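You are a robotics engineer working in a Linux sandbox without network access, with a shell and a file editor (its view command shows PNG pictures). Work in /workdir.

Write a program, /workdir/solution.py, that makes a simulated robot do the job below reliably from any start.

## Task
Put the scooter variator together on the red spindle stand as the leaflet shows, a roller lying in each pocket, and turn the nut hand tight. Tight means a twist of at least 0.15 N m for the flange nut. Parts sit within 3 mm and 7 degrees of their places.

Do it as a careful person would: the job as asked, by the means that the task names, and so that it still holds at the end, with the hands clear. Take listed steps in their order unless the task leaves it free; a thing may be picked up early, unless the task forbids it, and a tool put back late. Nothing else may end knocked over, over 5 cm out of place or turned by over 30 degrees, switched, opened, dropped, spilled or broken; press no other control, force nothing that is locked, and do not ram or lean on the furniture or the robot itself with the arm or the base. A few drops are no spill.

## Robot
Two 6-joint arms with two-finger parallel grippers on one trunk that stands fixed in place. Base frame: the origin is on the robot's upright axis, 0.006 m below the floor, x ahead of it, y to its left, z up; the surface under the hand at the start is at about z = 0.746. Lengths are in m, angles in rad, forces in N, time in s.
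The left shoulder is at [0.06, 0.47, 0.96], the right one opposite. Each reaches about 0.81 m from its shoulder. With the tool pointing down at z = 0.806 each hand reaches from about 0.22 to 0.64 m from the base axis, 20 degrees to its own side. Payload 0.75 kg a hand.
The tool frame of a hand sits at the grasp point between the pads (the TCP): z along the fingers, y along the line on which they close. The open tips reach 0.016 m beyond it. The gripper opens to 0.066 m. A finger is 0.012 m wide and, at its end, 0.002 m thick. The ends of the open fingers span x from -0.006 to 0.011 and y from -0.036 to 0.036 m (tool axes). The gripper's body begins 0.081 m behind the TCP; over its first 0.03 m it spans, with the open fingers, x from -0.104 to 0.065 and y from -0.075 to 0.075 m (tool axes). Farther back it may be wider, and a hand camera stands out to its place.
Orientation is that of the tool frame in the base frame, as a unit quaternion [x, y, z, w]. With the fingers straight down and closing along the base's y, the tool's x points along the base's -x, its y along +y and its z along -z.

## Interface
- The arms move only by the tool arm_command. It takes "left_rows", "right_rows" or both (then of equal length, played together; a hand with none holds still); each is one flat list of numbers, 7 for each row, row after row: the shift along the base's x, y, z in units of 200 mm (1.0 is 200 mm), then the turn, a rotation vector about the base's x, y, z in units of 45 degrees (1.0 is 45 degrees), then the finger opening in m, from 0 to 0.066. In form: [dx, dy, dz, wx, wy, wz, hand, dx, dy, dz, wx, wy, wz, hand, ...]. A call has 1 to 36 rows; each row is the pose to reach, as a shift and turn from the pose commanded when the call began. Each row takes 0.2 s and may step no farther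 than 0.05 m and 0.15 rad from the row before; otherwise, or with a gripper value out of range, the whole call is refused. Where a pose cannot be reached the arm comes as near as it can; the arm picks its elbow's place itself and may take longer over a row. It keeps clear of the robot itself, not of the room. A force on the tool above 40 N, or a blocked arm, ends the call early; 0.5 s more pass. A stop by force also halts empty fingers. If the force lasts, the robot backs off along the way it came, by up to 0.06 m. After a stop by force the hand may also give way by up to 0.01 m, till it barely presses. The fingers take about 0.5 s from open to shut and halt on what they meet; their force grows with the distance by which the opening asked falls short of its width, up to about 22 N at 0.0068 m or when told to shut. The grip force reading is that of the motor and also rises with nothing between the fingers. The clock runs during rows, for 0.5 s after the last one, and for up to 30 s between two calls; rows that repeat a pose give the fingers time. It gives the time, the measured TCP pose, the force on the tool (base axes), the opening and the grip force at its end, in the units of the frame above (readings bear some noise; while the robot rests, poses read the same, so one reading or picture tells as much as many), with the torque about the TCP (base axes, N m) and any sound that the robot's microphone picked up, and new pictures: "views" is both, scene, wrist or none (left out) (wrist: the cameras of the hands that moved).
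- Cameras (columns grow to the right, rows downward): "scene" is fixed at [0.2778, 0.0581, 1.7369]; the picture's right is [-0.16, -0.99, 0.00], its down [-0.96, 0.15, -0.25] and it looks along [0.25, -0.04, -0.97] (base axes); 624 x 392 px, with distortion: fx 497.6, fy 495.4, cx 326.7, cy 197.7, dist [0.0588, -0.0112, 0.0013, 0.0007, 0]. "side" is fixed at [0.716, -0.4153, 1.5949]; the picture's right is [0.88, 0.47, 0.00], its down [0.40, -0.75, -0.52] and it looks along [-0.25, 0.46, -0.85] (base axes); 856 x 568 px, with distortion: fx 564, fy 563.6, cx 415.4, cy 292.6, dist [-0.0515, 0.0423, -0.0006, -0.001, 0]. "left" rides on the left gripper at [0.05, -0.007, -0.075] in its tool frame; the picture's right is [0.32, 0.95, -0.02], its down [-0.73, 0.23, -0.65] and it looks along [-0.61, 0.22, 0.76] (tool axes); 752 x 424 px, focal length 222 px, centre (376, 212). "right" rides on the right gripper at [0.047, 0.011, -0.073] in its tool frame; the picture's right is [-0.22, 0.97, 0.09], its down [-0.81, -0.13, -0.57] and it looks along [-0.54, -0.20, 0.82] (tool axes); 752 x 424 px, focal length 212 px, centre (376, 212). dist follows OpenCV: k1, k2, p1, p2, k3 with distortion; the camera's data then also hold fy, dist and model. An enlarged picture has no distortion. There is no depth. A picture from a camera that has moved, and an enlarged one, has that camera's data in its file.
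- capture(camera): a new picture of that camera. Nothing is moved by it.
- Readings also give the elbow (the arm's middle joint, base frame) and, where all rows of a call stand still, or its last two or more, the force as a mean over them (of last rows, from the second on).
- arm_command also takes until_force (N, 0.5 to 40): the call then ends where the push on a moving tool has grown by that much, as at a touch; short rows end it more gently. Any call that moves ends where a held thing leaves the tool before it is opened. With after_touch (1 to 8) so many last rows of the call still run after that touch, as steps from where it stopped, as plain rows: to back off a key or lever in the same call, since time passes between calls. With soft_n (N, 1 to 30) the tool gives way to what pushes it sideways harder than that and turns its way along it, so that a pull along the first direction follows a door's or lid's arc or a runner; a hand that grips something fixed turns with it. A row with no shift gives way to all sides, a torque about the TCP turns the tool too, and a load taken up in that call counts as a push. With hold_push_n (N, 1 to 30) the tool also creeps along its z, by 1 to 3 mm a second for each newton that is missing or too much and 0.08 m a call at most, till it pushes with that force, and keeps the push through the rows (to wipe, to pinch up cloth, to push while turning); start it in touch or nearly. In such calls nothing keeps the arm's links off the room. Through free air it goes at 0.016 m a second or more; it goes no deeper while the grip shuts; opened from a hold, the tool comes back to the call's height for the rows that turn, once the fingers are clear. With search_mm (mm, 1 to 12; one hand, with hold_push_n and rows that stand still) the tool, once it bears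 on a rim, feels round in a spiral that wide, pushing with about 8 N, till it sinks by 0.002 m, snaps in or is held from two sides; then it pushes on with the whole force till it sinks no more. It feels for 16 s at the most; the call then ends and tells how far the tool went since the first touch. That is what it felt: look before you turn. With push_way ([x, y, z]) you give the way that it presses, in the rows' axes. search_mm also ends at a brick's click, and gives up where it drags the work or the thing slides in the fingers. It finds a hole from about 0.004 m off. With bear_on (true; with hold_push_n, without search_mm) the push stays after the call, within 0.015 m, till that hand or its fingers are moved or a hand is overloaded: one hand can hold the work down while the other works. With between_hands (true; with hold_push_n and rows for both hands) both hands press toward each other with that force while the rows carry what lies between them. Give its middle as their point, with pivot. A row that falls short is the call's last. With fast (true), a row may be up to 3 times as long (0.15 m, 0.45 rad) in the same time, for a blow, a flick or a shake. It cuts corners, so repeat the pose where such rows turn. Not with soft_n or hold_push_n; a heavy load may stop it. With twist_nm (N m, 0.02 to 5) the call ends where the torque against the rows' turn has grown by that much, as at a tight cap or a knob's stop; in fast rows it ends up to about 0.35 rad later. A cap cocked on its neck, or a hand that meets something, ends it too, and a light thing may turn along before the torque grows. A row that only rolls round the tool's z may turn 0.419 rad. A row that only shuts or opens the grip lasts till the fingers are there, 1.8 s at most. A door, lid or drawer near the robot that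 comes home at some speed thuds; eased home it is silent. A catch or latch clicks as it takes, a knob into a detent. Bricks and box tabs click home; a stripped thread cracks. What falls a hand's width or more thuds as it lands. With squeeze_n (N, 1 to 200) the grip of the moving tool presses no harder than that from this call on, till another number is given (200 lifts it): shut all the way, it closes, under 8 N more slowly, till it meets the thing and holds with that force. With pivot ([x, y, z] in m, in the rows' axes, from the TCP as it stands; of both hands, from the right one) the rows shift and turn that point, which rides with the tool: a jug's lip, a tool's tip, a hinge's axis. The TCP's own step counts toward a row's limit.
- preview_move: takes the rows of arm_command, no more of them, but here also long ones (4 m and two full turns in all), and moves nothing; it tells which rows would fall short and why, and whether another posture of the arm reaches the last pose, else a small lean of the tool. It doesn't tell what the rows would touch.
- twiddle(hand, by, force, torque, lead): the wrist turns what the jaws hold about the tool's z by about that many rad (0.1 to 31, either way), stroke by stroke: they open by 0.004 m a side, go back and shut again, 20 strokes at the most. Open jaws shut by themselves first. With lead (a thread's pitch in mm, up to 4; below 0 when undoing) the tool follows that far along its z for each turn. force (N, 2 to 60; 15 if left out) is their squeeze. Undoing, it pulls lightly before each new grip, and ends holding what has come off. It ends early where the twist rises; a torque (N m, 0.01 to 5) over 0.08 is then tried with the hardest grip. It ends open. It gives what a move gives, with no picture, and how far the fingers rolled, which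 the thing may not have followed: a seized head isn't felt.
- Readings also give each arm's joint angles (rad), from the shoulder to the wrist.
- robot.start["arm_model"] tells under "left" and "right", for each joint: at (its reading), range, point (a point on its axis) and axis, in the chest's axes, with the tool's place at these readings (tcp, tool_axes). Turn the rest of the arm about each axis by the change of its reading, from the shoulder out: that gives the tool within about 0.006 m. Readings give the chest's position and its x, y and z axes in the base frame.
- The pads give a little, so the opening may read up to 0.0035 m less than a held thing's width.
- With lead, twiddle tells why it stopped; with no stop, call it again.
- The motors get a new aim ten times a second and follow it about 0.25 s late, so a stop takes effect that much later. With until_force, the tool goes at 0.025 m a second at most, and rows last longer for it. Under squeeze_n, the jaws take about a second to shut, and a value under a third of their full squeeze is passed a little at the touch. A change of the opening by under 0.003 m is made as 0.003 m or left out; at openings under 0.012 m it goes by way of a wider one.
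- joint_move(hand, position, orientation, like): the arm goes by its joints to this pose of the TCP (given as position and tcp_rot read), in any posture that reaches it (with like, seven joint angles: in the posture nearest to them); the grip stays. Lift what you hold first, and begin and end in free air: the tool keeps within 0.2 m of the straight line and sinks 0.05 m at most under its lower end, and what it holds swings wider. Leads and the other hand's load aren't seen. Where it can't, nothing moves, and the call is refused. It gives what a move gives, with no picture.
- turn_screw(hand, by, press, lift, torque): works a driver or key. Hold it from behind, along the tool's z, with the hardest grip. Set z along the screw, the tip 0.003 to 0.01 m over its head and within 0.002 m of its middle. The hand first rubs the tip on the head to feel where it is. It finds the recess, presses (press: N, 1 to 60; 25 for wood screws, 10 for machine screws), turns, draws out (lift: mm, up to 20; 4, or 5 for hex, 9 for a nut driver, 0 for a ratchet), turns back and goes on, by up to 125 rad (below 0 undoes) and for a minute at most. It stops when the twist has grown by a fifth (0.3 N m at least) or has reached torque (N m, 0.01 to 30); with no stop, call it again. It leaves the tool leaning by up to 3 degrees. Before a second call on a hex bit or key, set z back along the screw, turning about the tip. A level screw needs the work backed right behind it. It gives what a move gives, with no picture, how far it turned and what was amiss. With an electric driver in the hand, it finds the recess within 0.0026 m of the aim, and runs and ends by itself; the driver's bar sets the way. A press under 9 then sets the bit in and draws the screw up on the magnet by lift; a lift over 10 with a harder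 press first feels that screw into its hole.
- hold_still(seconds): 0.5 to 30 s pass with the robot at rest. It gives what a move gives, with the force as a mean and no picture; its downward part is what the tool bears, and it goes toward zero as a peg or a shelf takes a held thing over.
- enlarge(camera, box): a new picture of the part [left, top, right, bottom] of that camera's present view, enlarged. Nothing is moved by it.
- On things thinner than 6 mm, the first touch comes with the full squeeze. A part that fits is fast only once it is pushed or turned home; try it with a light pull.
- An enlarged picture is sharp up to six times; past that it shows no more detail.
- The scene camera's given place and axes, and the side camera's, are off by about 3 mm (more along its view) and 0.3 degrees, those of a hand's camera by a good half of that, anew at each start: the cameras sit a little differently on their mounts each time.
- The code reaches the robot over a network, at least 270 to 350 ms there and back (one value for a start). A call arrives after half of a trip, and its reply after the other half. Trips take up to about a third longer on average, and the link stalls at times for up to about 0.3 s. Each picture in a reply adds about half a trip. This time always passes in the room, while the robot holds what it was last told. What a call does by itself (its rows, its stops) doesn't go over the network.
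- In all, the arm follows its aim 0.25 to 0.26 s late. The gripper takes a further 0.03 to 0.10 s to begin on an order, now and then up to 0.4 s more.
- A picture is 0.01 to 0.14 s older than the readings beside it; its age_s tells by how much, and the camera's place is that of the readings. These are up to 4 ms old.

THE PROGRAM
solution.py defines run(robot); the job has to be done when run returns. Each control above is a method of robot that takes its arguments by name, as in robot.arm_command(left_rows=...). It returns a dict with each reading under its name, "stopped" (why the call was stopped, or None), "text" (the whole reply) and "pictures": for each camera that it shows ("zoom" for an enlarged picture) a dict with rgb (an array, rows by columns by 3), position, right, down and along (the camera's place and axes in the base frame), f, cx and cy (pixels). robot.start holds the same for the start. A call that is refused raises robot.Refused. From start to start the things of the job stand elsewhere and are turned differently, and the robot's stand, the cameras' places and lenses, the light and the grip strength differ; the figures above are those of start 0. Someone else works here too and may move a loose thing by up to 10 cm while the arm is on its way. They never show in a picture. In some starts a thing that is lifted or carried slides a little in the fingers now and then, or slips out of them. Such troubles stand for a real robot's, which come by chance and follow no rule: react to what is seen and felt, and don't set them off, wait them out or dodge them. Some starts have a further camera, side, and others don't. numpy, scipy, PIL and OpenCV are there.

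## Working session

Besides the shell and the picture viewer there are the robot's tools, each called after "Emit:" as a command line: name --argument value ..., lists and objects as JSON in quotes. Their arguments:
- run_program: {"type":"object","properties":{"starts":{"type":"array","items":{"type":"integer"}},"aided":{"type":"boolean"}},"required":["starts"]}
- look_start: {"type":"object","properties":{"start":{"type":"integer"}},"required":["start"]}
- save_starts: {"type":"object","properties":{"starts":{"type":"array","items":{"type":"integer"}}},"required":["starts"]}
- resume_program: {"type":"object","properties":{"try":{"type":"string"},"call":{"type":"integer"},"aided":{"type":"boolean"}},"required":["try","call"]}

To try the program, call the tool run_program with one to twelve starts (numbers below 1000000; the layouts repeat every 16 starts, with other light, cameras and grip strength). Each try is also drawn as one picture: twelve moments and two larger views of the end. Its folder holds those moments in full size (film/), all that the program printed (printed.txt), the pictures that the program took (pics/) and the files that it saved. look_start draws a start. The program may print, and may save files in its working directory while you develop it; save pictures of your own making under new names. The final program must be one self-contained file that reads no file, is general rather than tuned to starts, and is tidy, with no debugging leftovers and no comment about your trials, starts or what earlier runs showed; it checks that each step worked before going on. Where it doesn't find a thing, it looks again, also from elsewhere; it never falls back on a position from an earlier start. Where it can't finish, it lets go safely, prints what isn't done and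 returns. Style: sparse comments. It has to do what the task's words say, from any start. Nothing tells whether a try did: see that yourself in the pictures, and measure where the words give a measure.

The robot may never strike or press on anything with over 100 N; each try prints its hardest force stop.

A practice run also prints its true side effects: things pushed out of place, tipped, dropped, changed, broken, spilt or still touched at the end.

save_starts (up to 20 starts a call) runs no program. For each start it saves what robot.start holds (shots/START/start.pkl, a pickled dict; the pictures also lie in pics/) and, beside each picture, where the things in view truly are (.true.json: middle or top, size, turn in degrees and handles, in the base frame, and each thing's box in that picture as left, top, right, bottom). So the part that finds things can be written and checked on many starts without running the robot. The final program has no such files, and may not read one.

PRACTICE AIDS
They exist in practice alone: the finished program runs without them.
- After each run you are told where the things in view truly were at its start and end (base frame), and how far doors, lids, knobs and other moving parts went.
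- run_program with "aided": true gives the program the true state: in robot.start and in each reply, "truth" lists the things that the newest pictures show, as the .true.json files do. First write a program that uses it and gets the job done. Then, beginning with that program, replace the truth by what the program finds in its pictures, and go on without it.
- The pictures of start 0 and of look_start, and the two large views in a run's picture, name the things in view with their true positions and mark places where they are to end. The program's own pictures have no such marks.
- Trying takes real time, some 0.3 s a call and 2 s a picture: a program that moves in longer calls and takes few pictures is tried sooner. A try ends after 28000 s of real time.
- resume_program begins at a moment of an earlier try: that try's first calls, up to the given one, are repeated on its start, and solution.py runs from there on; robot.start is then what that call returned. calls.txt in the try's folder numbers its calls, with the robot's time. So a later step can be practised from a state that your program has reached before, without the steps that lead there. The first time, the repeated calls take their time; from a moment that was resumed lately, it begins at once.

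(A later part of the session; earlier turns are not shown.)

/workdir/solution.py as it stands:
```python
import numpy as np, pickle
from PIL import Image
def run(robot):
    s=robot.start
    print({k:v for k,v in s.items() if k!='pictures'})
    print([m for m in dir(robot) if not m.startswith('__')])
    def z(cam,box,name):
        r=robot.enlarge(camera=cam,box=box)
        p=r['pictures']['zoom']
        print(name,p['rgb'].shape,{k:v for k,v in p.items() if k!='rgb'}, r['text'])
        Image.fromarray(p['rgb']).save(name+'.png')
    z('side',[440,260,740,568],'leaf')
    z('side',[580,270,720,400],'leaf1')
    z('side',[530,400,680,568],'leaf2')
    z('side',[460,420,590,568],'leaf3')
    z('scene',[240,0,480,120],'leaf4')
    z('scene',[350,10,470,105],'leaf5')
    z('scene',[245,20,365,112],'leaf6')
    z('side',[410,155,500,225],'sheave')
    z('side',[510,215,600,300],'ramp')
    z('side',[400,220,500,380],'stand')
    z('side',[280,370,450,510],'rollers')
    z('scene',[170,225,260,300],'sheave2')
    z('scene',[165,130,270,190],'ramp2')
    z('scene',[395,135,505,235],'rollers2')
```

```bash
cd /workdir; cat > survey2.py <<'E'
import pickle,json,glob,numpy as np,cv2,sys
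ims=[]
for s in [0,16,32,2,18,4,20,36,52,100,1000,1001,1002,1003,54321,99999,777777]:
    d=pickle.load(open(f'shots/{s}/start.pkl','rb'))
    T={}
    for f in sorted(glob.glob(f'shots/{s}/pics/*.true.json')):
        for t in json.load(open(f))['things']:
            T[t['name']]=t
    print(s,s%16,d['pictures']['scene']['position'],d['pictures']['side']['position'],[(T[k]['centre'],T[k]['tilt']) for k in ('spindle stand','drive boss','spacer') if k in T],T['spindle stand']['size'])
from scipy.spatial.transform import Rotation as R
np.set_printoptions(precision=3,suppress=True)
for s in list(range(10))+[16,32]:
    d=pickle.load(open(f'shots/{s}/start.pkl','rb'))
    for h in ('left','right'):
        p=d['pictures'][h]; M=R.from_quat(d[h+'_tcp_rot']).as_matrix()
        print(s,h,M.T@(p['position']-d[h+'_position']),M.T@p['right'],M.T@p['along'],p['f'])
        ims.append(cv2.resize(p['rgb'],(376,212),interpolation=cv2.INTER_AREA))
cv2.imwrite('pics/w.png',np.vstack([np.hstack(ims[i:i+4]) for i in range(0,24,4)])[...,::-1])
E
python3 survey2.py
```

```text
0 0 [0.2778 0.0581 1.7369] [ 0.716  -0.4153  1.5949] [([0.554, -0.003, 0.791], 0), ([0.444, 0.138, 0.773], 0), ([0.65, 0.152, 0.76], 0)] [0.119, 0.119, 0.092]
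16 0 [ 0.1737 -0.5737  1.4313] [ 0.7397 -0.7987  1.7389] [([0.554, -0.003, 0.791], 0), ([0.444, 0.138, 0.773], 0), ([0.65, 0.152, 0.76], 0)] [0.119, 0.119, 0.092]
32 0 [0.1947 0.0638 1.7119] [ 0.0419 -0.6571  1.7987] [([0.554, -0.003, 0.791], 0), ([0.444, 0.138, 0.773], 0), ([0.65, 0.152, 0.76], 0)] [0.119, 0.119, 0.092]
2 2 [0.6796 0.0429 1.7713] [ 0.2536 -0.436   1.6216] [([0.487, 0.023, 0.785], 0), ([0.519, 0.186, 0.767], 0), ([0.606, 0.127, 0.749], 34)] [0.121, 0.121, 0.093]
18 2 [ 0.3473 -0.6366  1.4557] [0.0516 0.7605 1.2098] [([0.487, 0.023, 0.785], 0), ([0.519, 0.186, 0.767], 0), ([0.606, 0.127, 0.749], 34)] [0.121, 0.121, 0.093]
4 4 [0.2559 0.0568 1.7656] [ 0.6077 -0.6855  1.426 ] [([0.462, -0.038, 0.79], 0), ([0.519, 0.041, 0.756], 90), ([0.488, 0.155, 0.76], 0)] [0.117, 0.117, 0.09]
20 4 [0.2961 0.0458 1.7753] [0.0804 0.6544 1.3457] [([0.462, -0.038, 0.79], 0), ([0.519, 0.041, 0.756], 90), ([0.488, 0.155, 0.76], 0)] [0.117, 0.117, 0.09]
36 4 [0.1761 0.0393 1.742 ] [ 0.1107 -0.7612  1.0919] [([0.462, -0.038, 0.79], 0), ([0.519, 0.041, 0.756], 90), ([0.488, 0.155, 0.76], 0)] [0.117, 0.117, 0.09]
52 4 [ 0.0655 -0.4109  1.5632] [0.2819 0.7838 1.1345] [([0.462, -0.038, 0.79], 0), ([0.519, 0.041, 0.756], 90), ([0.488, 0.155, 0.76], 0)] [0.117, 0.117, 0.09]
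100 4 [0.2771 0.0326 1.7717] [ 0.4476 -0.5417  1.5966] [([0.462, -0.038, 0.79], 0), ([0.519, 0.041, 0.756], 90), ([0.488, 0.155, 0.76], 0)] [0.117, 0.117, 0.09]
1000 8 [0.7221 0.0714 1.7196] [ 0.2605 -0.6282  1.3956] [([0.501, 0.046, 0.782], 0), ([0.482, 0.164, 0.762], 0), ([0.549, 0.244, 0.749], 0)] [0.124, 0.124, 0.095]
1001 9 [ 0.2339 -0.5571  1.4374] [0.486  0.9282 1.0653] [([0.539, 0.053, 0.797], 0), ([0.655, 0.166, 0.776], 0), ([0.478, 0.247, 0.763], 0)] [0.124, 0.124, 0.095]
1002 10 [ 0.2919 -0.6725  1.3583] [0.0673 0.7001 1.3583] [([0.539, 0.017, 0.786], 0), ([0.569, 0.146, 0.766], 0), ([0.583, 0.224, 0.753], 0)] [0.121, 0.121, 0.093]
1003 11 [ 0.0535 -1.0914  1.1894] [0.3392 0.0606 1.7847] [([0.444, -0.03, 0.79], 0), ([0.451, 0.125, 0.772], 0), ([0.523, 0.29, 0.76], 0)] [0.117, 0.117, 0.09]
54321 1 [0.7504 0.0432 1.7255] [-0.0508 -0.8177  1.652 ] [([0.502, 0.022, 0.781], 0), ([0.585, 0.181, 0.762], 0), ([0.429, 0.226, 0.749], 0)] [0.12, 0.12, 0.092]
99999 15 [0.2557 0.1866 1.763 ] [ 0.5834 -0.8299  1.6369] [([0.532, 0.127, 0.782], 0), ([0.403, 0.271, 0.752], 0), ([0.547, 0.3, 0.749], 0)] [0.121, 0.121, 0.093]
777777 1 [0.3235 0.0799 1.78  ] [0.1594 0.8392 1.0461] [([0.502, 0.022, 0.781], 0), ([0.585, 0.181, 0.762], 0), ([0.429, 0.226, 0.749], 0)] [0.12, 0.12, 0.092]
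0 left [ 0.048 -0.008 -0.075] [ 0.321  0.947 -0.023] [-0.608  0.225  0.761] 221.7
0 right [ 0.047  0.01  -0.073] [-0.215  0.972  0.093] [-0.545 -0.199  0.815] 211.7
1 left [ 0.048 -0.014 -0.075] [ 0.272  0.961 -0.046] [-0.532  0.19   0.825] 243.9
1 right [ 0.045  0.012 -0.07 ] [-0.24   0.971 -0.018] [-0.623 -0.139  0.77 ] 216.0
2 left [ 0.047 -0.02  -0.069] [ 0.161  0.987 -0.004] [-0.643  0.108  0.758] 226.5
2 right [ 0.054  0.009 -0.071] [-0.237  0.971  0.014] [-0.529 -0.141  0.837] 214.3
3 left [ 0.053 -0.02  -0.075] [0.294 0.955 0.043] [-0.599  0.149  0.787] 256.3
3 right [ 0.052  0.013 -0.074] [-0.316  0.948  0.02 ] [-0.62  -0.222  0.753] 251.3
4 left [ 0.047 -0.013 -0.073] [ 0.313  0.95  -0.006] [-0.569  0.193  0.799] 228.6
4 right [ 0.045  0.009 -0.071] [-0.207  0.978 -0.036] [-0.584 -0.094  0.806] 251.8
5 left [ 0.048 -0.02  -0.073] [ 0.269  0.963 -0.014] [-0.624  0.186  0.759] 241.9
5 right [ 0.051  0.016 -0.072] [-0.274  0.961 -0.021] [-0.637 -0.165  0.753] 238.0
6 left [ 0.047 -0.02  -0.074] [ 0.281  0.958 -0.058] [-0.571  0.216  0.792] 220.1
6 right [ 0.047  0.011 -0.07 ] [-0.22   0.974  0.056] [-0.558 -0.173  0.812] 227.5
7 left [ 0.046 -0.015 -0.069] [ 0.245  0.966 -0.078] [-0.531  0.201  0.823] 208.4
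7 right [ 0.051  0.018 -0.071] [-0.24   0.97   0.028] [-0.59  -0.169  0.79 ] 237.3
8 left [ 0.05  -0.02  -0.073] [ 0.184  0.98  -0.068] [-0.506  0.154  0.849] 225.6
8 right [ 0.052  0.009 -0.071] [-0.313  0.949 -0.031] [-0.603 -0.173  0.779] 246.5
9 left [ 0.045 -0.014 -0.074] [0.276 0.959 0.061] [-0.622  0.13   0.772] 221.7
9 right [ 0.047  0.016 -0.072] [-0.311  0.95   0.041] [-0.599 -0.229  0.767] 222.6
16 left [ 0.049 -0.014 -0.074] [0.339 0.941 0.016] [-0.535  0.179  0.826] 217.0
16 right [ 0.051  0.017 -0.071] [-0.314  0.949 -0.02 ] [-0.581 -0.175  0.795] 206.5
32 left [ 0.053 -0.01  -0.072] [0.315 0.947 0.057] [-0.556  0.135  0.82 ] 251.4
32 right [ 0.054  0.018 -0.074] [-0.314  0.949  0.034] [-0.623 -0.232  0.747] 251.3
```

View /workdir/pics/w.png

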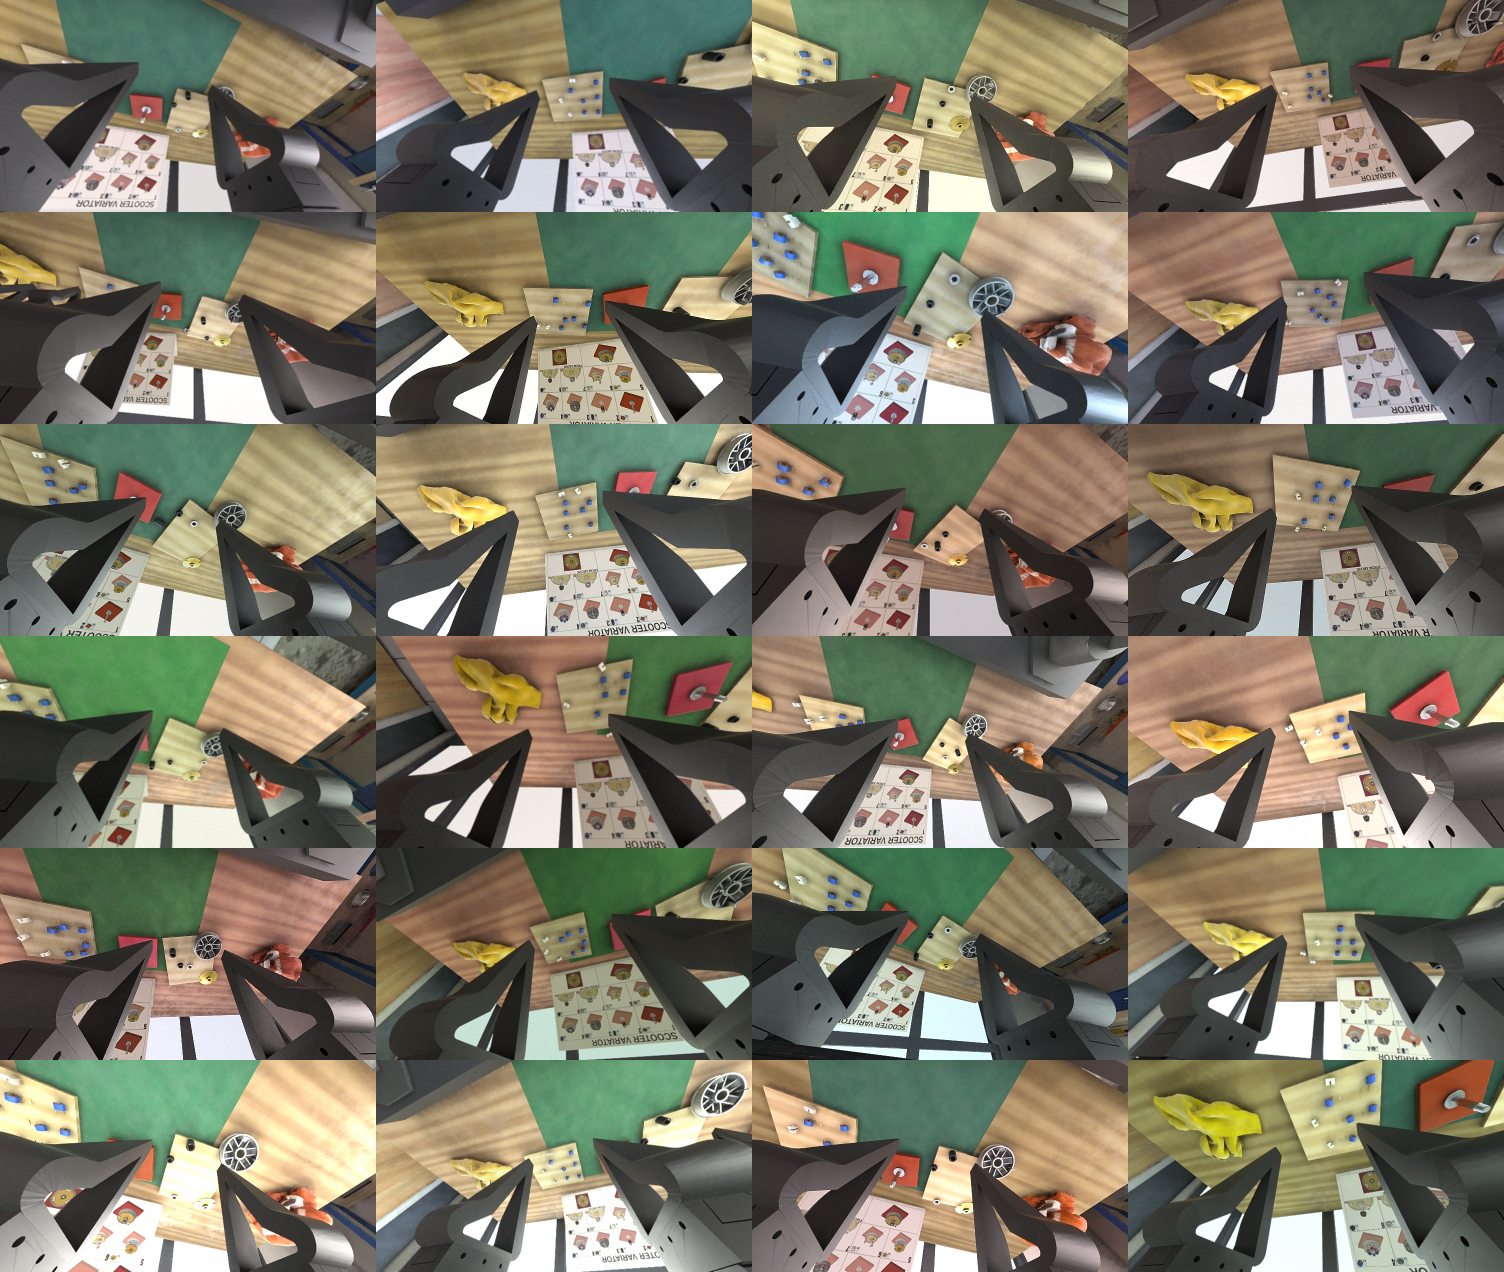

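```bash
mkdir -p /workdir/src /workdir/exp; cd /workdir; cat > exp/base0.py <<'E'
import numpy as np, pickle, time, cv2
from scipy.spatial.transform import Rotation as Rot
np.set_printoptions(precision=4,suppress=True,linewidth=200)
def pose(R,p):
    T=np.eye(4);T[:3,:3]=R;T[:3,3]=p;return T
def rv(v): return Rot.from_rotvec(np.asarray(v,float)).as_matrix()
def logr(R): return Rot.from_matrix(R).as_rotvec()
DOWN=np.diag([-1.,1,-1])
def ori(yaw,tilt=0): return rv([0,0,np.radians(yaw)])@rv([0,-np.radians(tilt),0])@DOWN
LOG=[]
class Arm:
    def __init__(s,robot,n):
        s.r=robot;s.n=n;s.read(robot.start);s.cmd=s.T.copy();s.op=0.066
    def read(s,r):
        n=s.n;s.last=r
        s.T=pose(Rot.from_quat(r[n+'_tcp_rot']).as_matrix(),r[n+'_position'])
        s.q=np.array(r[n+'_joint angles']);s.F=np.array(r[n+'_force']);s.w=r[n+'_opening']
    def rows(s,Ts,op=None,**kw):
        if op is not None:s.op=op
        for i in range(0,len(Ts),36):
            rows=[]
            for T in Ts[i:i+36]:
                rows+=list((T[:3,3]-s.cmd[:3,3])/0.2)+list(logr(T[:3,:3]@s.cmd[:3,:3].T)/(np.pi/4))+[s.op]
            r=s.r.arm_command(**{s.n+'_rows':[float(x) for x in rows]},**kw)
            s.cmd=T.copy();s.read(r)
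            LOG.append(('move',s.n,s.cmd.copy(),{k:v for k,v in r.items() if k!='pictures'}))
            if r['stopped']: print('STOP',r['stopped']);break
        return r
    def go(s,T,op=None,step=0.04,hold=0,**kw):
        d=T[:3,3]-s.cmd[:3,3];w=logr(T[:3,:3]@s.cmd[:3,:3].T)
        n=int(max(1,np.ceil(np.linalg.norm(d)/step),np.ceil(np.linalg.norm(w)/0.14)))
        return s.rows([pose(rv(w*k/n)@s.cmd[:3,:3],s.cmd[:3,3]+d*k/n) for k in range(1,n+1)]+[T]*hold,op,**kw)
    def rel(s,d,**kw):
        T=s.cmd.copy();T[:3,3]+=d;return s.go(T,**kw)
    def show(s,tag=''):
        print(tag,s.n,'t',s.last['time'],'cmd',s.cmd[:3,3],'err mm',np.round((s.T[:3,3]-s.cmd[:3,3])*1e3,1),'deg',np.round(np.degrees(logr(s.T[:3,:3]@s.cmd[:3,:3].T)),2),'q',s.q,'F',s.F,'w',s.w)
def snap(robot,cam,name,box=None):
    r=robot.capture(camera=cam) if box is None else robot.enlarge(camera=cam,box=[int(b) for b in box])
    p=list(r['pictures'].values())[0]
    LOG.append(('pic',name,cam,p,{k:v for k,v in r.items() if k!='pictures'}))
    cv2.imwrite(name+'.png',p['rgb'][...,::-1]);return p
def proj(p,X):
    d=np.asarray(X)-p['position'];z=d@p['along']
    return np.array([d@p['right']/z*p['f']+p['cx'],d@p['down']/z*p['f']+p['cy']]),z
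def zoom(robot,cam,p,X,rad,name):
    u,z=proj(p,X);h=rad/z*p['f'];H,W=p['rgb'].shape[:2]
    return snap(robot,cam,name,[max(0,u[0]-h),max(0,u[1]-h),min(W,u[0]+h),min(H,u[1]+h)])
def run(robot):
    try: main(robot)
    finally: pickle.dump(LOG,open('log.pkl','wb'))
E
cat exp/base0.py - > solution.py <<'E'
def main(robot):
    t0=time.time()
    L=Arm(robot,'left');R=Arm(robot,'right')
    R.go(pose(ori(0),[0.33,-0.4,1.0]));R.show()
    L.go(pose(ori(-50,0),[0.38,0.05,0.86]));L.show()
    print(L.last['text'])
    L.rel([0,0,0],hold=5);L.show('hold')
    for ax in range(3):
        for d in [1]*8+[-1]*12+[1]*4:
            v=np.zeros(3);v[ax]=d*0.001
            L.rel(v);L.show('ax%d'%ax)
    print('real',time.time()-t0);t0=time.time()
    for op in (0.066,0.04,0.02,0.0):
        L.rel([0,0,0],op=op,hold=3);L.show('op')
        p=snap(robot,'left','f%d'%(op*1000))
        zoom(robot,'left',p,L.T[:3,3],0.03,'fz%d'%(op*1000))
    print(LOG[-1][4],LOG[-2][4],{k:v for k,v in LOG[-1][3].items() if k!='rgb'})
    print('real',time.time()-t0);t0=time.time()
    L.go(pose(ori(-44,32),[0.535,0.015,0.87]),op=0.066);L.show()
    p=snap(robot,'left','stand')
    zoom(robot,'side',robot.start['pictures']['side'],L.T[:3,3]+[0,0,0.03],0.15,'hand')
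E
```

```text
(no output)
```

Emit:
run_program --starts '[0]' --aided true

```text
start 0: the program ran to its end; ended at 98 s after 90 calls; force stops 0; side effects: none; picture: runs/004_start0/film.png
truly, at the start (base frame, m): spindle stand middle [0.554, -0.003, 0.791], turned 8.0 degrees; drive boss middle [0.444, 0.138, 0.773], turned -46.0 degrees; sliding sheave middle [0.422, 0.268, 0.776], turned 57.0 degrees; blue roller middle [0.458, -0.163, 0.764], turned 92.0 degrees; blue roller middle [0.472, -0.254, 0.764], turned -107.0 degrees; blue roller middle [0.516, -0.163, 0.764], turned -102.0 degrees; blue roller middle [0.524, -0.216, 0.764], turned 99.0 degrees; blue roller middle [0.585, -0.164, 0.764], turned 91.0 degrees; blue roller middle [0.578, -0.218, 0.764], turned 70.0 degrees; ramp plate middle [0.658, 0.276, 0.76], turned 92.0 degrees; slide piece middle [0.576, -0.279, 0.763], turned 116.0 degrees; slide piece middle [0.435, -0.24, 0.763], turned -12.0 degrees; slide piece middle [0.504, -0.299, 0.763], turned 100.0 degrees; spacer middle [0.65, 0.152, 0.76], turned 145.0 degrees; flange nut middle [0.508, 0.1, 0.761], turned 154.0 degrees; roller board middle [0.522, -0.25, 0.752], turned -94.0 degrees
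truly, at the end (base frame, m): spindle stand middle [0.554, -0.003, 0.791], turned 8.0 degrees; drive boss middle [0.444, 0.138, 0.773], turned -46.0 degrees; sliding sheave middle [0.422, 0.268, 0.776], turned 57.0 degrees; blue roller middle [0.458, -0.163, 0.764], turned 92.0 degrees; blue roller middle [0.472, -0.254, 0.764], turned -107.0 degrees; blue roller middle [0.516, -0.163, 0.764], turned -102.0 degrees; blue roller middle [0.524, -0.216, 0.764], turned 99.0 degrees; blue roller middle [0.585, -0.164, 0.764], turned 91.0 degrees; blue roller middle [0.578, -0.218, 0.764], turned 70.0 degrees; ramp plate middle [0.658, 0.276, 0.76], turned 92.0 degrees; slide piece middle [0.576, -0.279, 0.763], turned 116.0 degrees; slide piece middle [0.435, -0.24, 0.763], turned -12.0 degrees; slide piece middle [0.504, -0.299, 0.763], turned 100.0 degrees; spacer middle [0.65, 0.152, 0.76], turned 145.0 degrees; flange nut middle [0.508, 0.1, 0.761], turned 154.0 degrees; sheave board middle [0.547, 0.188, 0.751], turned -90.0 degrees
33], 'yaw': -46.0, 'tilt': 0, 'foot_top_z': [0.756, 0.789]}, {'name': 'sliding sheave', 'centre': [0.422, 0.268, 0.776], 'size': [0.103, 0.103, 0.045], 'yaw': 57.0, 'tilt': 19, 'foot_top_z': [0.731, 0.82]}, {'name': 'blue roller', 'centre': [0.458, -0.163, 0.764], 'size': [0.017, 0.017, 0.013], 'yaw': 92.0, 'tilt': 90, 'foot_top_z': [0.754, 0.774]}, {'name': 'blue roller', 'centre': [0.472, -0.254, 0.764], 'size': [0.017, 0.017, 0.013], 'yaw': -107.0, 'tilt': 90, 'foot_top_z': [0.754, 0.774]}, {'name': 'blue roller', 'centre': [0.516, -0.163, 0.764], 'size': [0.017, 0.017, 0.013], 'yaw': -102.0, 'tilt': 90, 'foot_top_z': [0.754, 0.774]}, {'name': 'blue roller', 'centre': [0.524, -0.216, 0.764], 'size': [0.017, 0.017, 0.013], 'yaw': 99.0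, 'tilt': 90, 'foot_top_z': [0.754, 0.774]}, {'name': 'blue roller', 'centre': [0.585, -0.164, 0.764], 'size': [0.017, 0.017, 0.013], 'yaw': 91.0, 'tilt': 90, 'foot_top_z': [0.754, 0.774]}, {'name': 'blue roller', 'centre': [0.578, -0.218, 0.764], 'size': [0.017, 0.017, 0.013], 'yaw': 70.0, 'tilt': 90, 'foot_top_z': [0.754, 0.774]}, {'name': 'ramp plate', 'centre': [0.658, 0.276, 0.76], 'size': [0.085, 0.084, 0.015], 'yaw': 92.0, 'tilt': 10, 'foot_top_z': [0.743, 0.778]}, {'name': 'slide piece', 'centre': [0.576, -0.279, 0.763], 'size': [0.011, 0.018, 0.015], 'yaw': 116.0, 'tilt': 0, 'foot_top_z': [0.756, 0.771]}, {'name': 'slide piece', 'centre': [0.435, -0.24, 0.763], 'size': [0.011, 0.018, 0.015], 'yaw': -12.0, 'tilt': 0, 'foot_top_z': [0.756, 0.771]}, {'name': 'slide piece', 'centre': [0.504, -0.299, 0.763], 'size': [0.011, 0.018, 0.015], 'yaw': 100.0, 'tilt': 0, 'foot_top_z': [0.756, 0.771]}, {'name': 'spacer', 'centre': [0.65, 0.152, 0.76], 'size': [0.025, 0.025, 0.009], 'yaw': 145.0, 'tilt': 0, 'foot_top_z': [0.756, 0.764]}, {'name': 'flange nut', 'centre': [0.508, 0.1, 0.761], 'size': [0.024, 0.024, 0.011], 'yaw': 154.0, 'tilt': 0, 'foot_top_z': [0.756, 0.767]}, {'name': 'sheave board', 'centre': [0.547, 0.188, 0.751], 'size': [0.188, 0.225, 0.01], 'yaw': -90.0, 'tilt': 0, 'foot_top_z': [0.746, 0.756]}]} {'position': array([0.3419, 0.0839, 0.9345]), 'right': array([0.5216, 0.8532, 0.0098]), 'down': array([ 0.6568, -0.4087,  0.6337]), 'along': array([ 0.5446, -0.324 , -0.7735]), 'f': 622.4, 'cx': 442.0, 'cy': 300.5, 'age_s': 0.023}
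real 9.737947463989258
 left t 96.3 cmd [0.535 0.015 0.87 ] err mm [-5.3  5.3 -2.8] deg [ 0.54  1.61 -0.41] q [ 0.757  0.822  0.     1.023  0.028  0.766 -0.03 ] F [-9.3  8.9  0. ] w 0.0656
```

```bash
cd /workdir; d=$(ls -d runs/* | tail -1); echo $d; cut -c1-170 $d/printed.txt | sed 's/left t//'
```

```text
runs/004_start0
 right t 1.8 cmd [ 0.33 -0.4   1.  ] err mm [-0.2  0.6  1.5] deg [-0.    0.46 -0.23] q [ 0.255 -0.237  0.     2.023  0.002  1.363  0.257] F [5.9 2.1 1.8] w 0.066
  4.1 cmd [0.38 0.05 0.86] err mm [-4.7  4.6  2.4] deg [0.07 1.23 0.2 ] q [0.915 0.695 0.    1.18  0.017 1.279 0.04 ] F [-5.7  7.3  1. ] w 0.066
time: 4.1
left_position: [0.3753, 0.0546, 0.8624]
left_tcp_rot: [0.421, 0.907, -0.004, -0.01]
left_force: [-5.7, 7.3, 1.0]
left_moment: [0.19, 0.08, -0.03]
left_opening: 0.066
left_grip_force: 0.1
left_joint angles: [0.915, 0.695, 0.0, 1.18, 0.017, 1.279, 0.04]
left_elbow: [0.205, 0.281, 1.152]
right_position: [0.3295, -0.3993, 1.0011]
right_tcp_rot: [0.001, 1.0, 0.0, -0.004]
right_force: [6.1, 2.4, 3.1]
right_moment: [-0.08, 0.21, 0.02]
right_opening: 0.066
right_grip_force: 0.2
right_joint angles: [0.255, -0.237, 0.0, 2.026, 0.003, 1.361, 0.255]
right_elbow: [0.048, -0.4729, 1.2659]
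left joints allow a turn about the tool's z of: [2.967, -2.967]
chest position: [0.0, 0.0001, 0.96]
chest axes: [[1.0, 0.0, 0.0], [0.0, 1.0, 0.0], [0.0, 0.0, 1.0]]
hold  6.1 cmd [0.38 0.05 0.86] err mm [-4.6  4.4  2.3] deg [-0.08  1.18  0.2 ] q [0.915 0.696 0.    1.18  0.017 1.278 0.04 ] F [-4.6  6.8  1.3] w 0.066
ax0  7.2 cmd [0.381 0.05  0.86 ] err mm [-5.1  3.8  1.2] deg [-0.08  1.18  0.1 ] q [0.915 0.7   0.    1.178 0.017 1.278 0.038] F [-7.4 10.   1.1] w 0.066
ax0  8.3 cmd [0.382 0.05  0.86 ] err mm [-5.   3.5  1. ] deg [-0.24  1.12 -0.05] q [0.913 0.702 0.    1.173 0.017 1.278 0.035] F [-7.3  9.7 -0.2] w 0.066
ax0  9.4 cmd [0.383 0.05  0.86 ] err mm [-4.5  3.2  1. ] deg [-0.24  1.12 -0.05] q [0.911 0.705 0.    1.168 0.017 1.278 0.033] F [-7.6  9.4 -0.9] w 0.066
ax0  10.4 cmd [0.384 0.05  0.86 ] err mm [-3.6  3.4  0.7] deg [-0.39  1.07 -0.05] q [0.908 0.709 0.    1.162 0.017 1.279 0.03 ] F [-7.8  9.7 -0.1] w 0.066
ax0  11.5 cmd [0.385 0.05  0.86 ] err mm [-4.   2.6  0.6] deg [-0.39  1.07 -0.05] q [0.908 0.712 0.    1.155 0.017 1.281 0.03 ] F [-8.2  9.6 -0.6] w 0.066
ax0  12.5 cmd [0.386 0.05  0.86 ] err mm [-3.9  2.6  1.3] deg [-0.39  1.07 -0.05] q [0.908 0.714 0.    1.148 0.017 1.286 0.028] F [-7.8  9.5 -0.2] w 0.066
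ax0  13.6 cmd [0.387 0.05  0.86 ] err mm [-3.9  2.6  0.4] deg [-0.24  1.12  0.05] q [0.906 0.717 0.    1.145 0.017 1.288 0.026] F [-8.3 10.5 -0.6] w 0.066
ax0  14.6 cmd [0.388 0.05  0.86 ] err mm [-3.9  2.9  1. ] deg [-0.24  1.12  0.05] q [0.904 0.719 0.    1.141 0.017 1.29  0.024] F [-8.7 10.3 -0.5] w 0.066
ax0  15.7 cmd [0.387 0.05  0.86 ] err mm [-2.6  2.6  0.5] deg [-0.24  1.12  0.05] q [0.904 0.721 0.    1.14  0.017 1.29  0.024] F [-4.3  5.5 -0.5] w 0.066
ax0  16.8 cmd [0.386 0.05  0.86 ] err mm [-1.6  2.6  0.5] deg [-0.24  1.12  0.05] q [0.904 0.721 0.    1.14  0.017 1.29  0.024] F [-0.4  1.   1.2] w 0.066
ax0  17.8 cmd [0.385 0.05  0.86 ] err mm [-0.6  2.6  0.5] deg [-0.24  1.12  0.05] q [0.904 0.723 0.    1.138 0.017 1.29  0.024] F [ 3.8 -4.   2. ] w 0.066
ax0  18.9 cmd [0.384 0.05  0.86 ] err mm [-0.1  3.2 -0.8] deg [-0.24  1.12 -0.05] q [0.904 0.723 0.    1.143 0.017 1.288 0.026] F [ 4.4 -5.7  0.3] w 0.066
ax0  20.0 cmd [0.383 0.05  0.86 ] err mm [-0.8  3.2 -2.2] deg [-0.04  1.28  0.05] q [0.906 0.723 0.    1.148 0.017 1.286 0.028] F [ 5.7 -6.1  1.2] w 0.066
ax0  21.1 cmd [0.382 0.05  0.86 ] err mm [-1.5  3.  -4. ] deg [0.17 1.44 0.1 ] q [0.909 0.723 0.    1.154 0.017 1.283 0.031] F [ 5. -7.  1.] w 0.066
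ax0  22.1 cmd [0.381 0.05  0.86 ] err mm [-0.3  2.9 -4. ] deg [0.01 1.38 0.1 ] q [0.909 0.723 0.    1.154 0.017 1.283 0.031] F [ 7.  -7.4  0.7] w 0.066
ax0  23.2 cmd [0.38 0.05 0.86] err mm [-0.9  3.5 -5.7] deg [0.27 1.39 0.1 ] q [0.911 0.723 0.    1.159 0.017 1.279 0.033] F [ 7.2 -8.  -0.8] w 0.066
ax0  24.3 cmd [0.379 0.05  0.86 ] err mm [-1.1  4.2 -7.3] deg [0.47 1.55 0.1 ] q [0.911 0.723 0.    1.166 0.017 1.278 0.035] F [  8.2 -10.4  -1. ] w 0.066
ax0  25.3 cmd [0.378 0.05  0.86 ] err mm [-1.   5.1 -8.9] deg [0.67 1.71 0.1 ] q [0.913 0.723 0.    1.171 0.017 1.276 0.035] F [  9.6 -12.6  -1.2] w 0.066
ax0  26.4 cmd [0.377 0.05  0.86 ] err mm [ -1.2   4.8 -10.1] deg [0.67 1.71 0.1 ] q [0.915 0.723 0.    1.175 0.017 1.272 0.037] F [  9.6 -12.4  -1.6] w 0.066
ax0  27.4 cmd [0.376 0.05  0.86 ] err mm [-1.1  5.1 -9.6] deg [0.72 1.81 0.1 ] q [0.915 0.719 0.    1.178 0.017 1.272 0.038] F [  9.5 -11.6  -2.2] w 0.066
ax0  28.5 cmd [0.377 0.05  0.86 ] err mm [-2.1  5.1 -9.8] deg [0.67 1.71 0.1 ] q [0.915 0.719 0.    1.18  0.017 1.272 0.038] F [  8.9 -12.   -2.2] w 0.066
ax0  29.6 cmd [0.378 0.05  0.86 ] err mm [-3.1  5.1 -9.8] deg [0.67 1.71 0.1 ] q [0.915 0.719 0.    1.18  0.017 1.272 0.038] F [ 4.8 -7.3 -1.6] w 0.066
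ax0  30.6 cmd [0.379 0.05  0.86 ] err mm [-4.1  5.1 -9.8] deg [0.67 1.71 0.1 ] q [0.915 0.719 0.    1.18  0.017 1.272 0.038] F [-2.1  1.3 -3.7] w 0.066
ax0  31.7 cmd [0.38 0.05 0.86] err mm [-5.1  5.1 -9.7] deg [ 0.67  1.71 -0.05] q [0.915 0.719 0.    1.18  0.017 1.272 0.037] F [-1.3  2.1 -4.2] w 0.066
ax1  32.7 cmd [0.38  0.051 0.86 ] err mm [-5.1  4.1 -9.7] deg [ 0.67  1.71 -0.05] q [0.915 0.719 0.    1.18  0.017 1.272 0.037] F [-1.6  2.  -2.4] w 0.066
ax1  33.8 cmd [0.38  0.052 0.86 ] err mm [-4.5  3.5 -9.6] deg [ 0.67  1.71 -0.05] q [0.913 0.719 0.    1.18  0.017 1.272 0.035] F [ 2.7 -3.6 -3.3] w 0.066
ax1  34.9 cmd [0.38  0.053 0.86 ] err mm [-3.9  3.3 -9.9] deg [ 0.67  1.71 -0.05] q [0.911 0.719 0.    1.18  0.017 1.272 0.033] F [  7.8 -11.   -1.6] w 0.066
ax1  35.9 cmd [0.38  0.054 0.86 ] err mm [ -4.2   2.8 -10.4] deg [ 0.72  1.81 -0.05] q [0.911 0.717 0.    1.183 0.017 1.271 0.033] F [  9.  -12.3  -1.2] w 0.066
ax1  37.0 cmd [0.38  0.055 0.86 ] err mm [ -4.3   3.4 -10.5] deg [ 0.72  1.81 -0.05] q [0.911 0.714 0.    1.194 0.017 1.265 0.031] F [  9.  -12.3  -2.4] w 0.066
ax1  38.0 cmd [0.38  0.056 0.86 ] err mm [ -3.9   2.8 -10. ] deg [ 0.67  1.71 -0.05] q [0.909 0.712 0.    1.194 0.017 1.265 0.03 ] F [  9.4 -11.6  -1.7] w 0.066
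ax1  39.1 cmd [0.38  0.057 0.86 ] err mm [ -4.1   2.3 -10.2] deg [ 0.72  1.81 -0.05] q [0.909 0.71  0.    1.197 0.017 1.264 0.03 ] F [  9.2 -11.7  -1.7] w 0.066
ax1  40.1 cmd [0.38  0.058 0.86 ] err mm [ -3.1   3.  -10.2] deg [ 0.72  1.81 -0.05] q [0.906 0.707 0.    1.203 0.017 1.26  0.026] F [  9.1 -12.9  -1.9] w 0.066
ax1  41.2 cmd [0.38  0.057 0.86 ] err mm [-3.2  3.9 -9.7] deg [ 0.67  1.71 -0.05] q [0.906 0.707 0.    1.203 0.017 1.26  0.026] F [  7.1 -10.3  -2.2] w 0.066
ax1  42.2 cmd [0.38  0.056 0.86 ] err mm [-3.1  5.  -9.7] deg [ 0.67  1.71 -0.05] q [0.906 0.707 0.    1.203 0.017 1.26  0.026] F [ 0.9 -2.1 -3.3] w 0.066
ax1  43.3 cmd [0.38  0.055 0.86 ] err mm [-3.2  6.1 -9.7] deg [ 0.67  1.71 -0.05] q [0.906 0.707 0.    1.203 0.017 1.262 0.026] F [-0.7  1.9 -3.9] w 0.066
ax1  44.4 cmd [0.38  0.054 0.86 ] err mm [-3.2  7.1 -9.7] deg [ 0.67  1.71 -0.05] q [0.906 0.707 0.    1.203 0.017 1.262 0.026] F [-0.3  1.6 -3.8] w 0.066
ax1  45.4 cmd [0.38  0.053 0.86 ] err mm [-1.8  6.1 -6.6] deg [0.21 1.54 0.1 ] q [0.906 0.707 0.    1.192 0.017 1.265 0.028] F [-3.5  5.2 -3.2] w 0.066
ax1  46.6 cmd [0.38  0.052 0.86 ] err mm [-2.2  6.1 -5.7] deg [0.21 1.54 0.1 ] q [0.908 0.707 0.    1.189 0.017 1.267 0.03 ] F [-5.3  6.7 -2.6] w 0.066
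ax1  47.6 cmd [0.38  0.051 0.86 ] err mm [-2.3  5.6 -4.4] deg [0.17 1.44 0.1 ] q [0.909 0.707 0.    1.185 0.017 1.269 0.031] F [-4.9  6.6 -2.3] w 0.066
ax1  48.7 cmd [0.38 0.05 0.86] err mm [-2.1  6.3 -3.9] deg [0.12 1.34 0.1 ] q [0.909 0.707 0.    1.182 0.017 1.269 0.031] F [-4.7  7.3 -2. ] w 0.066
ax1  49.8 cmd [0.38  0.049 0.86 ] err mm [-2.   5.5 -2.2] deg [-0.08  1.18  0.1 ] q [0.911 0.707 0.    1.175 0.017 1.272 0.033] F [-7.   8.8 -0.6] w 0.066
ax1  50.8 cmd [0.38  0.048 0.86 ] err mm [-2.5  5.9 -1.3] deg [-0.08  1.18  0.1 ] q [0.913 0.707 0.    1.173 0.017 1.274 0.035] F [-5.7  8.8 -1.3] w 0.066
ax1  51.9 cmd [0.38  0.047 0.86 ] err mm [-1.5  5.6  1.1] deg [-0.28  1.02  0.1 ] q [0.913 0.707 0.    1.164 0.017 1.278 0.035] F [-7.5  9.8 -0.9] w 0.066
ax1  53.0 cmd [0.38  0.046 0.86 ] err mm [-1.7  5.4  0.9] deg [-0.28  1.02  0.1 ] q [0.915 0.71  0.    1.159 0.017 1.279 0.037] F [-8.1 10.2 -1.7] w 0.066
ax1  54.0 cmd [0.38  0.047 0.86 ] err mm [-1.7  4.4  0.9] deg [-0.28  1.02  0.1 ] q [0.915 0.71  0.    1.159 0.017 1.279 0.037] F [-4.2  5.3  1.9] w 0.066
ax1  55.1 cmd [0.38  0.048 0.86 ] err mm [-1.7  3.4  0.9] deg [-0.28  1.02  0.1 ] q [0.915 0.71  0.    1.159 0.017 1.279 0.037] F [-1.9  2.   0.5] w 0.066
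ax1  56.1 cmd [0.38  0.049 0.86 ] err mm [-1.7  2.4  0.9] deg [-0.28  1.02  0.1 ] q [0.915 0.71  0.    1.159 0.017 1.279 0.037] F [-1.   2.5  1.7] w 0.066
ax1  57.2 cmd [0.38 0.05 0.86] err mm [-1.7  1.4  0.9] deg [-0.28  1.02  0.1 ] q [0.915 0.71  0.    1.159 0.017 1.279 0.037] F [ 1.4 -2.5  1.9] w 0.066
ax2  58.2 cmd [0.38  0.05  0.861] err mm [-2.4  2.1 -1.7] deg [-0.08  1.18  0.1 ] q [0.915 0.71  0.    1.164 0.017 1.279 0.037] F [ 3.2 -5.6  1.8] w 0.066
ax2  59.3 cmd [0.38  0.05  0.862] err mm [-2.4  2.1 -2.7] deg [-0.08  1.18  0.1 ] q [0.915 0.71  0.    1.164 0.017 1.279 0.037] F [-0.7 -0.7 -1.5] w 0.066
ax2  60.4 cmd [0.38  0.05  0.863] err mm [-2.6  2.4 -3.7] deg [-0.03  1.28  0.1 ] q [0.915 0.71  0.    1.164 0.017 1.281 0.037] F [-0.3 -0.4 -1.7] w 0.066
ax2  61.4 cmd [0.38  0.05  0.864] err mm [-2.8  2.6 -4.7] deg [-0.03  1.28  0.1 ] q [0.915 0.71  0.    1.164 0.017 1.283 0.037] F [ 0.3 -0.3 -1.1] w 0.066
ax2  62.5 cmd [0.38  0.05  0.865] err mm [-3.2  3.6 -5.7] deg [0.17 1.44 0.05] q [0.915 0.71  0.    1.164 0.019 1.286 0.037] F [-0.9  1.5 -2. ] w 0.066
ax2  63.5 cmd [0.38  0.05  0.866] err mm [-3.3  3.6 -6.6] deg [0.17 1.44 0.05] q [0.915 0.71  0.    1.164 0.019 1.286 0.037] F [ 1.4 -2.  -2.4] w 0.066
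ax2  64.6 cmd [0.38  0.05  0.867] err mm [-3.6  4.1 -7.6] deg [0.32 1.5  0.05] q [0.915 0.71  0.    1.164 0.019 1.288 0.037] F [ 1.2 -1.7 -2.7] w 0.066
ax2  65.6 cmd [0.38  0.05  0.868] err mm [-3.8  4.  -8.5] deg [ 0.37  1.6  -0.05] q [0.915 0.71  0.    1.164 0.019 1.29  0.037] F [ 1.1 -2.1 -2.9] w 0.066
ax2  66.7 cmd [0.38  0.05  0.867] err mm [-3.8  4.  -7.5] deg [ 0.37  1.6  -0.05] q [0.915 0.71  0.    1.164 0.017 1.29  0.037] F [ 2.8 -3.2 -2.1] w 0.066
ax2  67.8 cmd [0.38  0.05  0.866] err mm [-3.8  4.  -6.5] deg [ 0.37  1.6  -0.05] q [0.915 0.71  0.    1.164 0.017 1.29  0.037] F [ 3.4 -3.5 -1.6] w 0.066
ax2  68.8 cmd [0.38  0.05  0.865] err mm [-3.8  4.  -5.5] deg [ 0.37  1.6  -0.05] q [0.915 0.71  0.    1.164 0.017 1.29  0.037] F [ 4.  -4.4 -0.6] w 0.066
ax2  70.0 cmd [0.38  0.05  0.864] err mm [-3.6  3.7 -4.5] deg [ 0.21  1.54 -0.05] q [0.915 0.71  0.    1.164 0.017 1.288 0.037] F [ 4.6 -6.2 -0.1] w 0.066
ax2  71.1 cmd [0.38  0.05  0.863] err mm [-3.4  3.5 -3.5] deg [ 0.17  1.44 -0.05] q [0.915 0.71  0.    1.164 0.017 1.286 0.037] F [ 1.9 -4.2 -0.9] w 0.066
ax2  72.1 cmd [0.38  0.05  0.862] err mm [-3.2  3.2 -2.6] deg [ 0.17  1.44 -0.05] q [0.915 0.71  0.    1.164 0.017 1.285 0.037] F [ 2.1 -3.1  0.3] w 0.066
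ax2  73.2 cmd [0.38  0.05  0.861] err mm [-2.6  2.8 -1.8] deg [-0.03  1.28 -0.05] q [0.915 0.71  0.    1.164 0.017 1.281 0.037] F [ 4.8 -5.6  1. ] w 0.066
ax2  74.3 cmd [0.38 0.05 0.86] err mm [-2.3  2.4 -0.8] deg [-0.24  1.12 -0.05] q [0.915 0.71  0.    1.164 0.017 1.279 0.037] F [ 3.2 -5.5  1.6] w 0.066
ax2  75.3 cmd [0.38  0.05  0.859] err mm [-2.2  2.4 -0.3] deg [-0.24  1.12 -0.05] q [0.915 0.71  0.    1.166 0.017 1.276 0.037] F [ 4.3 -4.8  0.9] w 0.066
ax2  76.4 cmd [0.38  0.05  0.858] err mm [-2.3  1.8  0.8] deg [-0.24  1.12 -0.05] q [0.915 0.71  0.    1.166 0.017 1.274 0.037] F [ 1.  -1.9  1. ] w 0.066
ax2  77.5 cmd [0.38  0.05  0.857] err mm [-2.1  1.6  1.8] deg [-0.28  1.02 -0.05] q [0.915 0.71  0.    1.166 0.017 1.272 0.037] F [ 0.8 -1.2  2.3] w 0.066
ax2  78.5 cmd [0.38  0.05  0.856] err mm [-1.5  1.3  2.8] deg [-0.49  0.86  0.05] q [0.915 0.71  0.    1.166 0.017 1.269 0.037] F [ 3.2 -3.   1.8] w 0.066
ax2  79.6 cmd [0.38  0.05  0.857] err mm [-1.5  1.3  1.8] deg [-0.49  0.86  0.05] q [0.915 0.71  0.    1.166 0.017 1.269 0.037] F [ 2.  -1.8  1.5] w 0.066
ax2  80.6 cmd [0.38  0.05  0.858] err mm [-1.5  1.3  0.8] deg [-0.49  0.86  0.05] q [0.915 0.71  0.    1.166 0.017 1.269 0.037] F [ 1.  -1.9  0.5] w 0.066
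ax2  81.7 cmd [0.38  0.05  0.859] err mm [-1.6  1.4 -0.2] deg [-0.44  0.96  0.05] q [0.915 0.71  0.    1.166 0.017 1.271 0.037] F [ 0.3 -0.7  1. ] w 0.066
ax2  82.8 cmd [0.38 0.05 0.86] err mm [-1.8  1.7 -1.2] deg [-0.28  1.02 -0.05] q [0.915 0.71  0.    1.166 0.017 1.272 0.037] F [ 1.3 -1.7  0.3] w 0.066
real 45.50453162193298
op  84.4 cmd [0.38 0.05 0.86] err mm [-1.8  1.7 -1.2] deg [-0.28  1.02 -0.05] q [0.915 0.71  0.    1.166 0.017 1.272 0.037] F [ 0.6 -1.7  0.4] w 0.066
op  87.4 cmd [0.38 0.05 0.86] err mm [-2.6  1.3 -1.1] deg [-0.44  1.22 -0.05] q [0.915 0.71  0.    1.166 0.023 1.272 0.033] F [ 3.5 -4.5  1.4] w 0.04
op  90.4 cmd [0.38 0.05 0.86] err mm [-3.1  2.6 -1.3] deg [-0.09  1.43 -0.05] q [0.915 0.71  0.    1.166 0.023 1.279 0.033] F [-2.8  3.2  0. ] w 0.02
op  93.3 cmd [0.38 0.05 0.86] err mm [-3.1  2.6 -1.3] deg [-0.09  1.43 -0.05] q [0.915 0.71  0.    1.166 0.023 1.279 0.031] F [ 0.4 -0.6  0.7] w 0.0
{'stopped': None, 'text': '2.81 times; it has an f, cx and cy of its own', '2.81 times; it has an f, cx and cy of its own': '', 'truth': [{'name': 'spindle stand', 'centr
real 9.737947463989258
  96.3 cmd [0.535 0.015 0.87 ] err mm [-5.3  5.3 -2.8] deg [ 0.54  1.61 -0.41] q [ 0.757  0.822  0.     1.023  0.028  0.766 -0.03 ] F [-9.3  8.9  0. ] w 0.0656
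```

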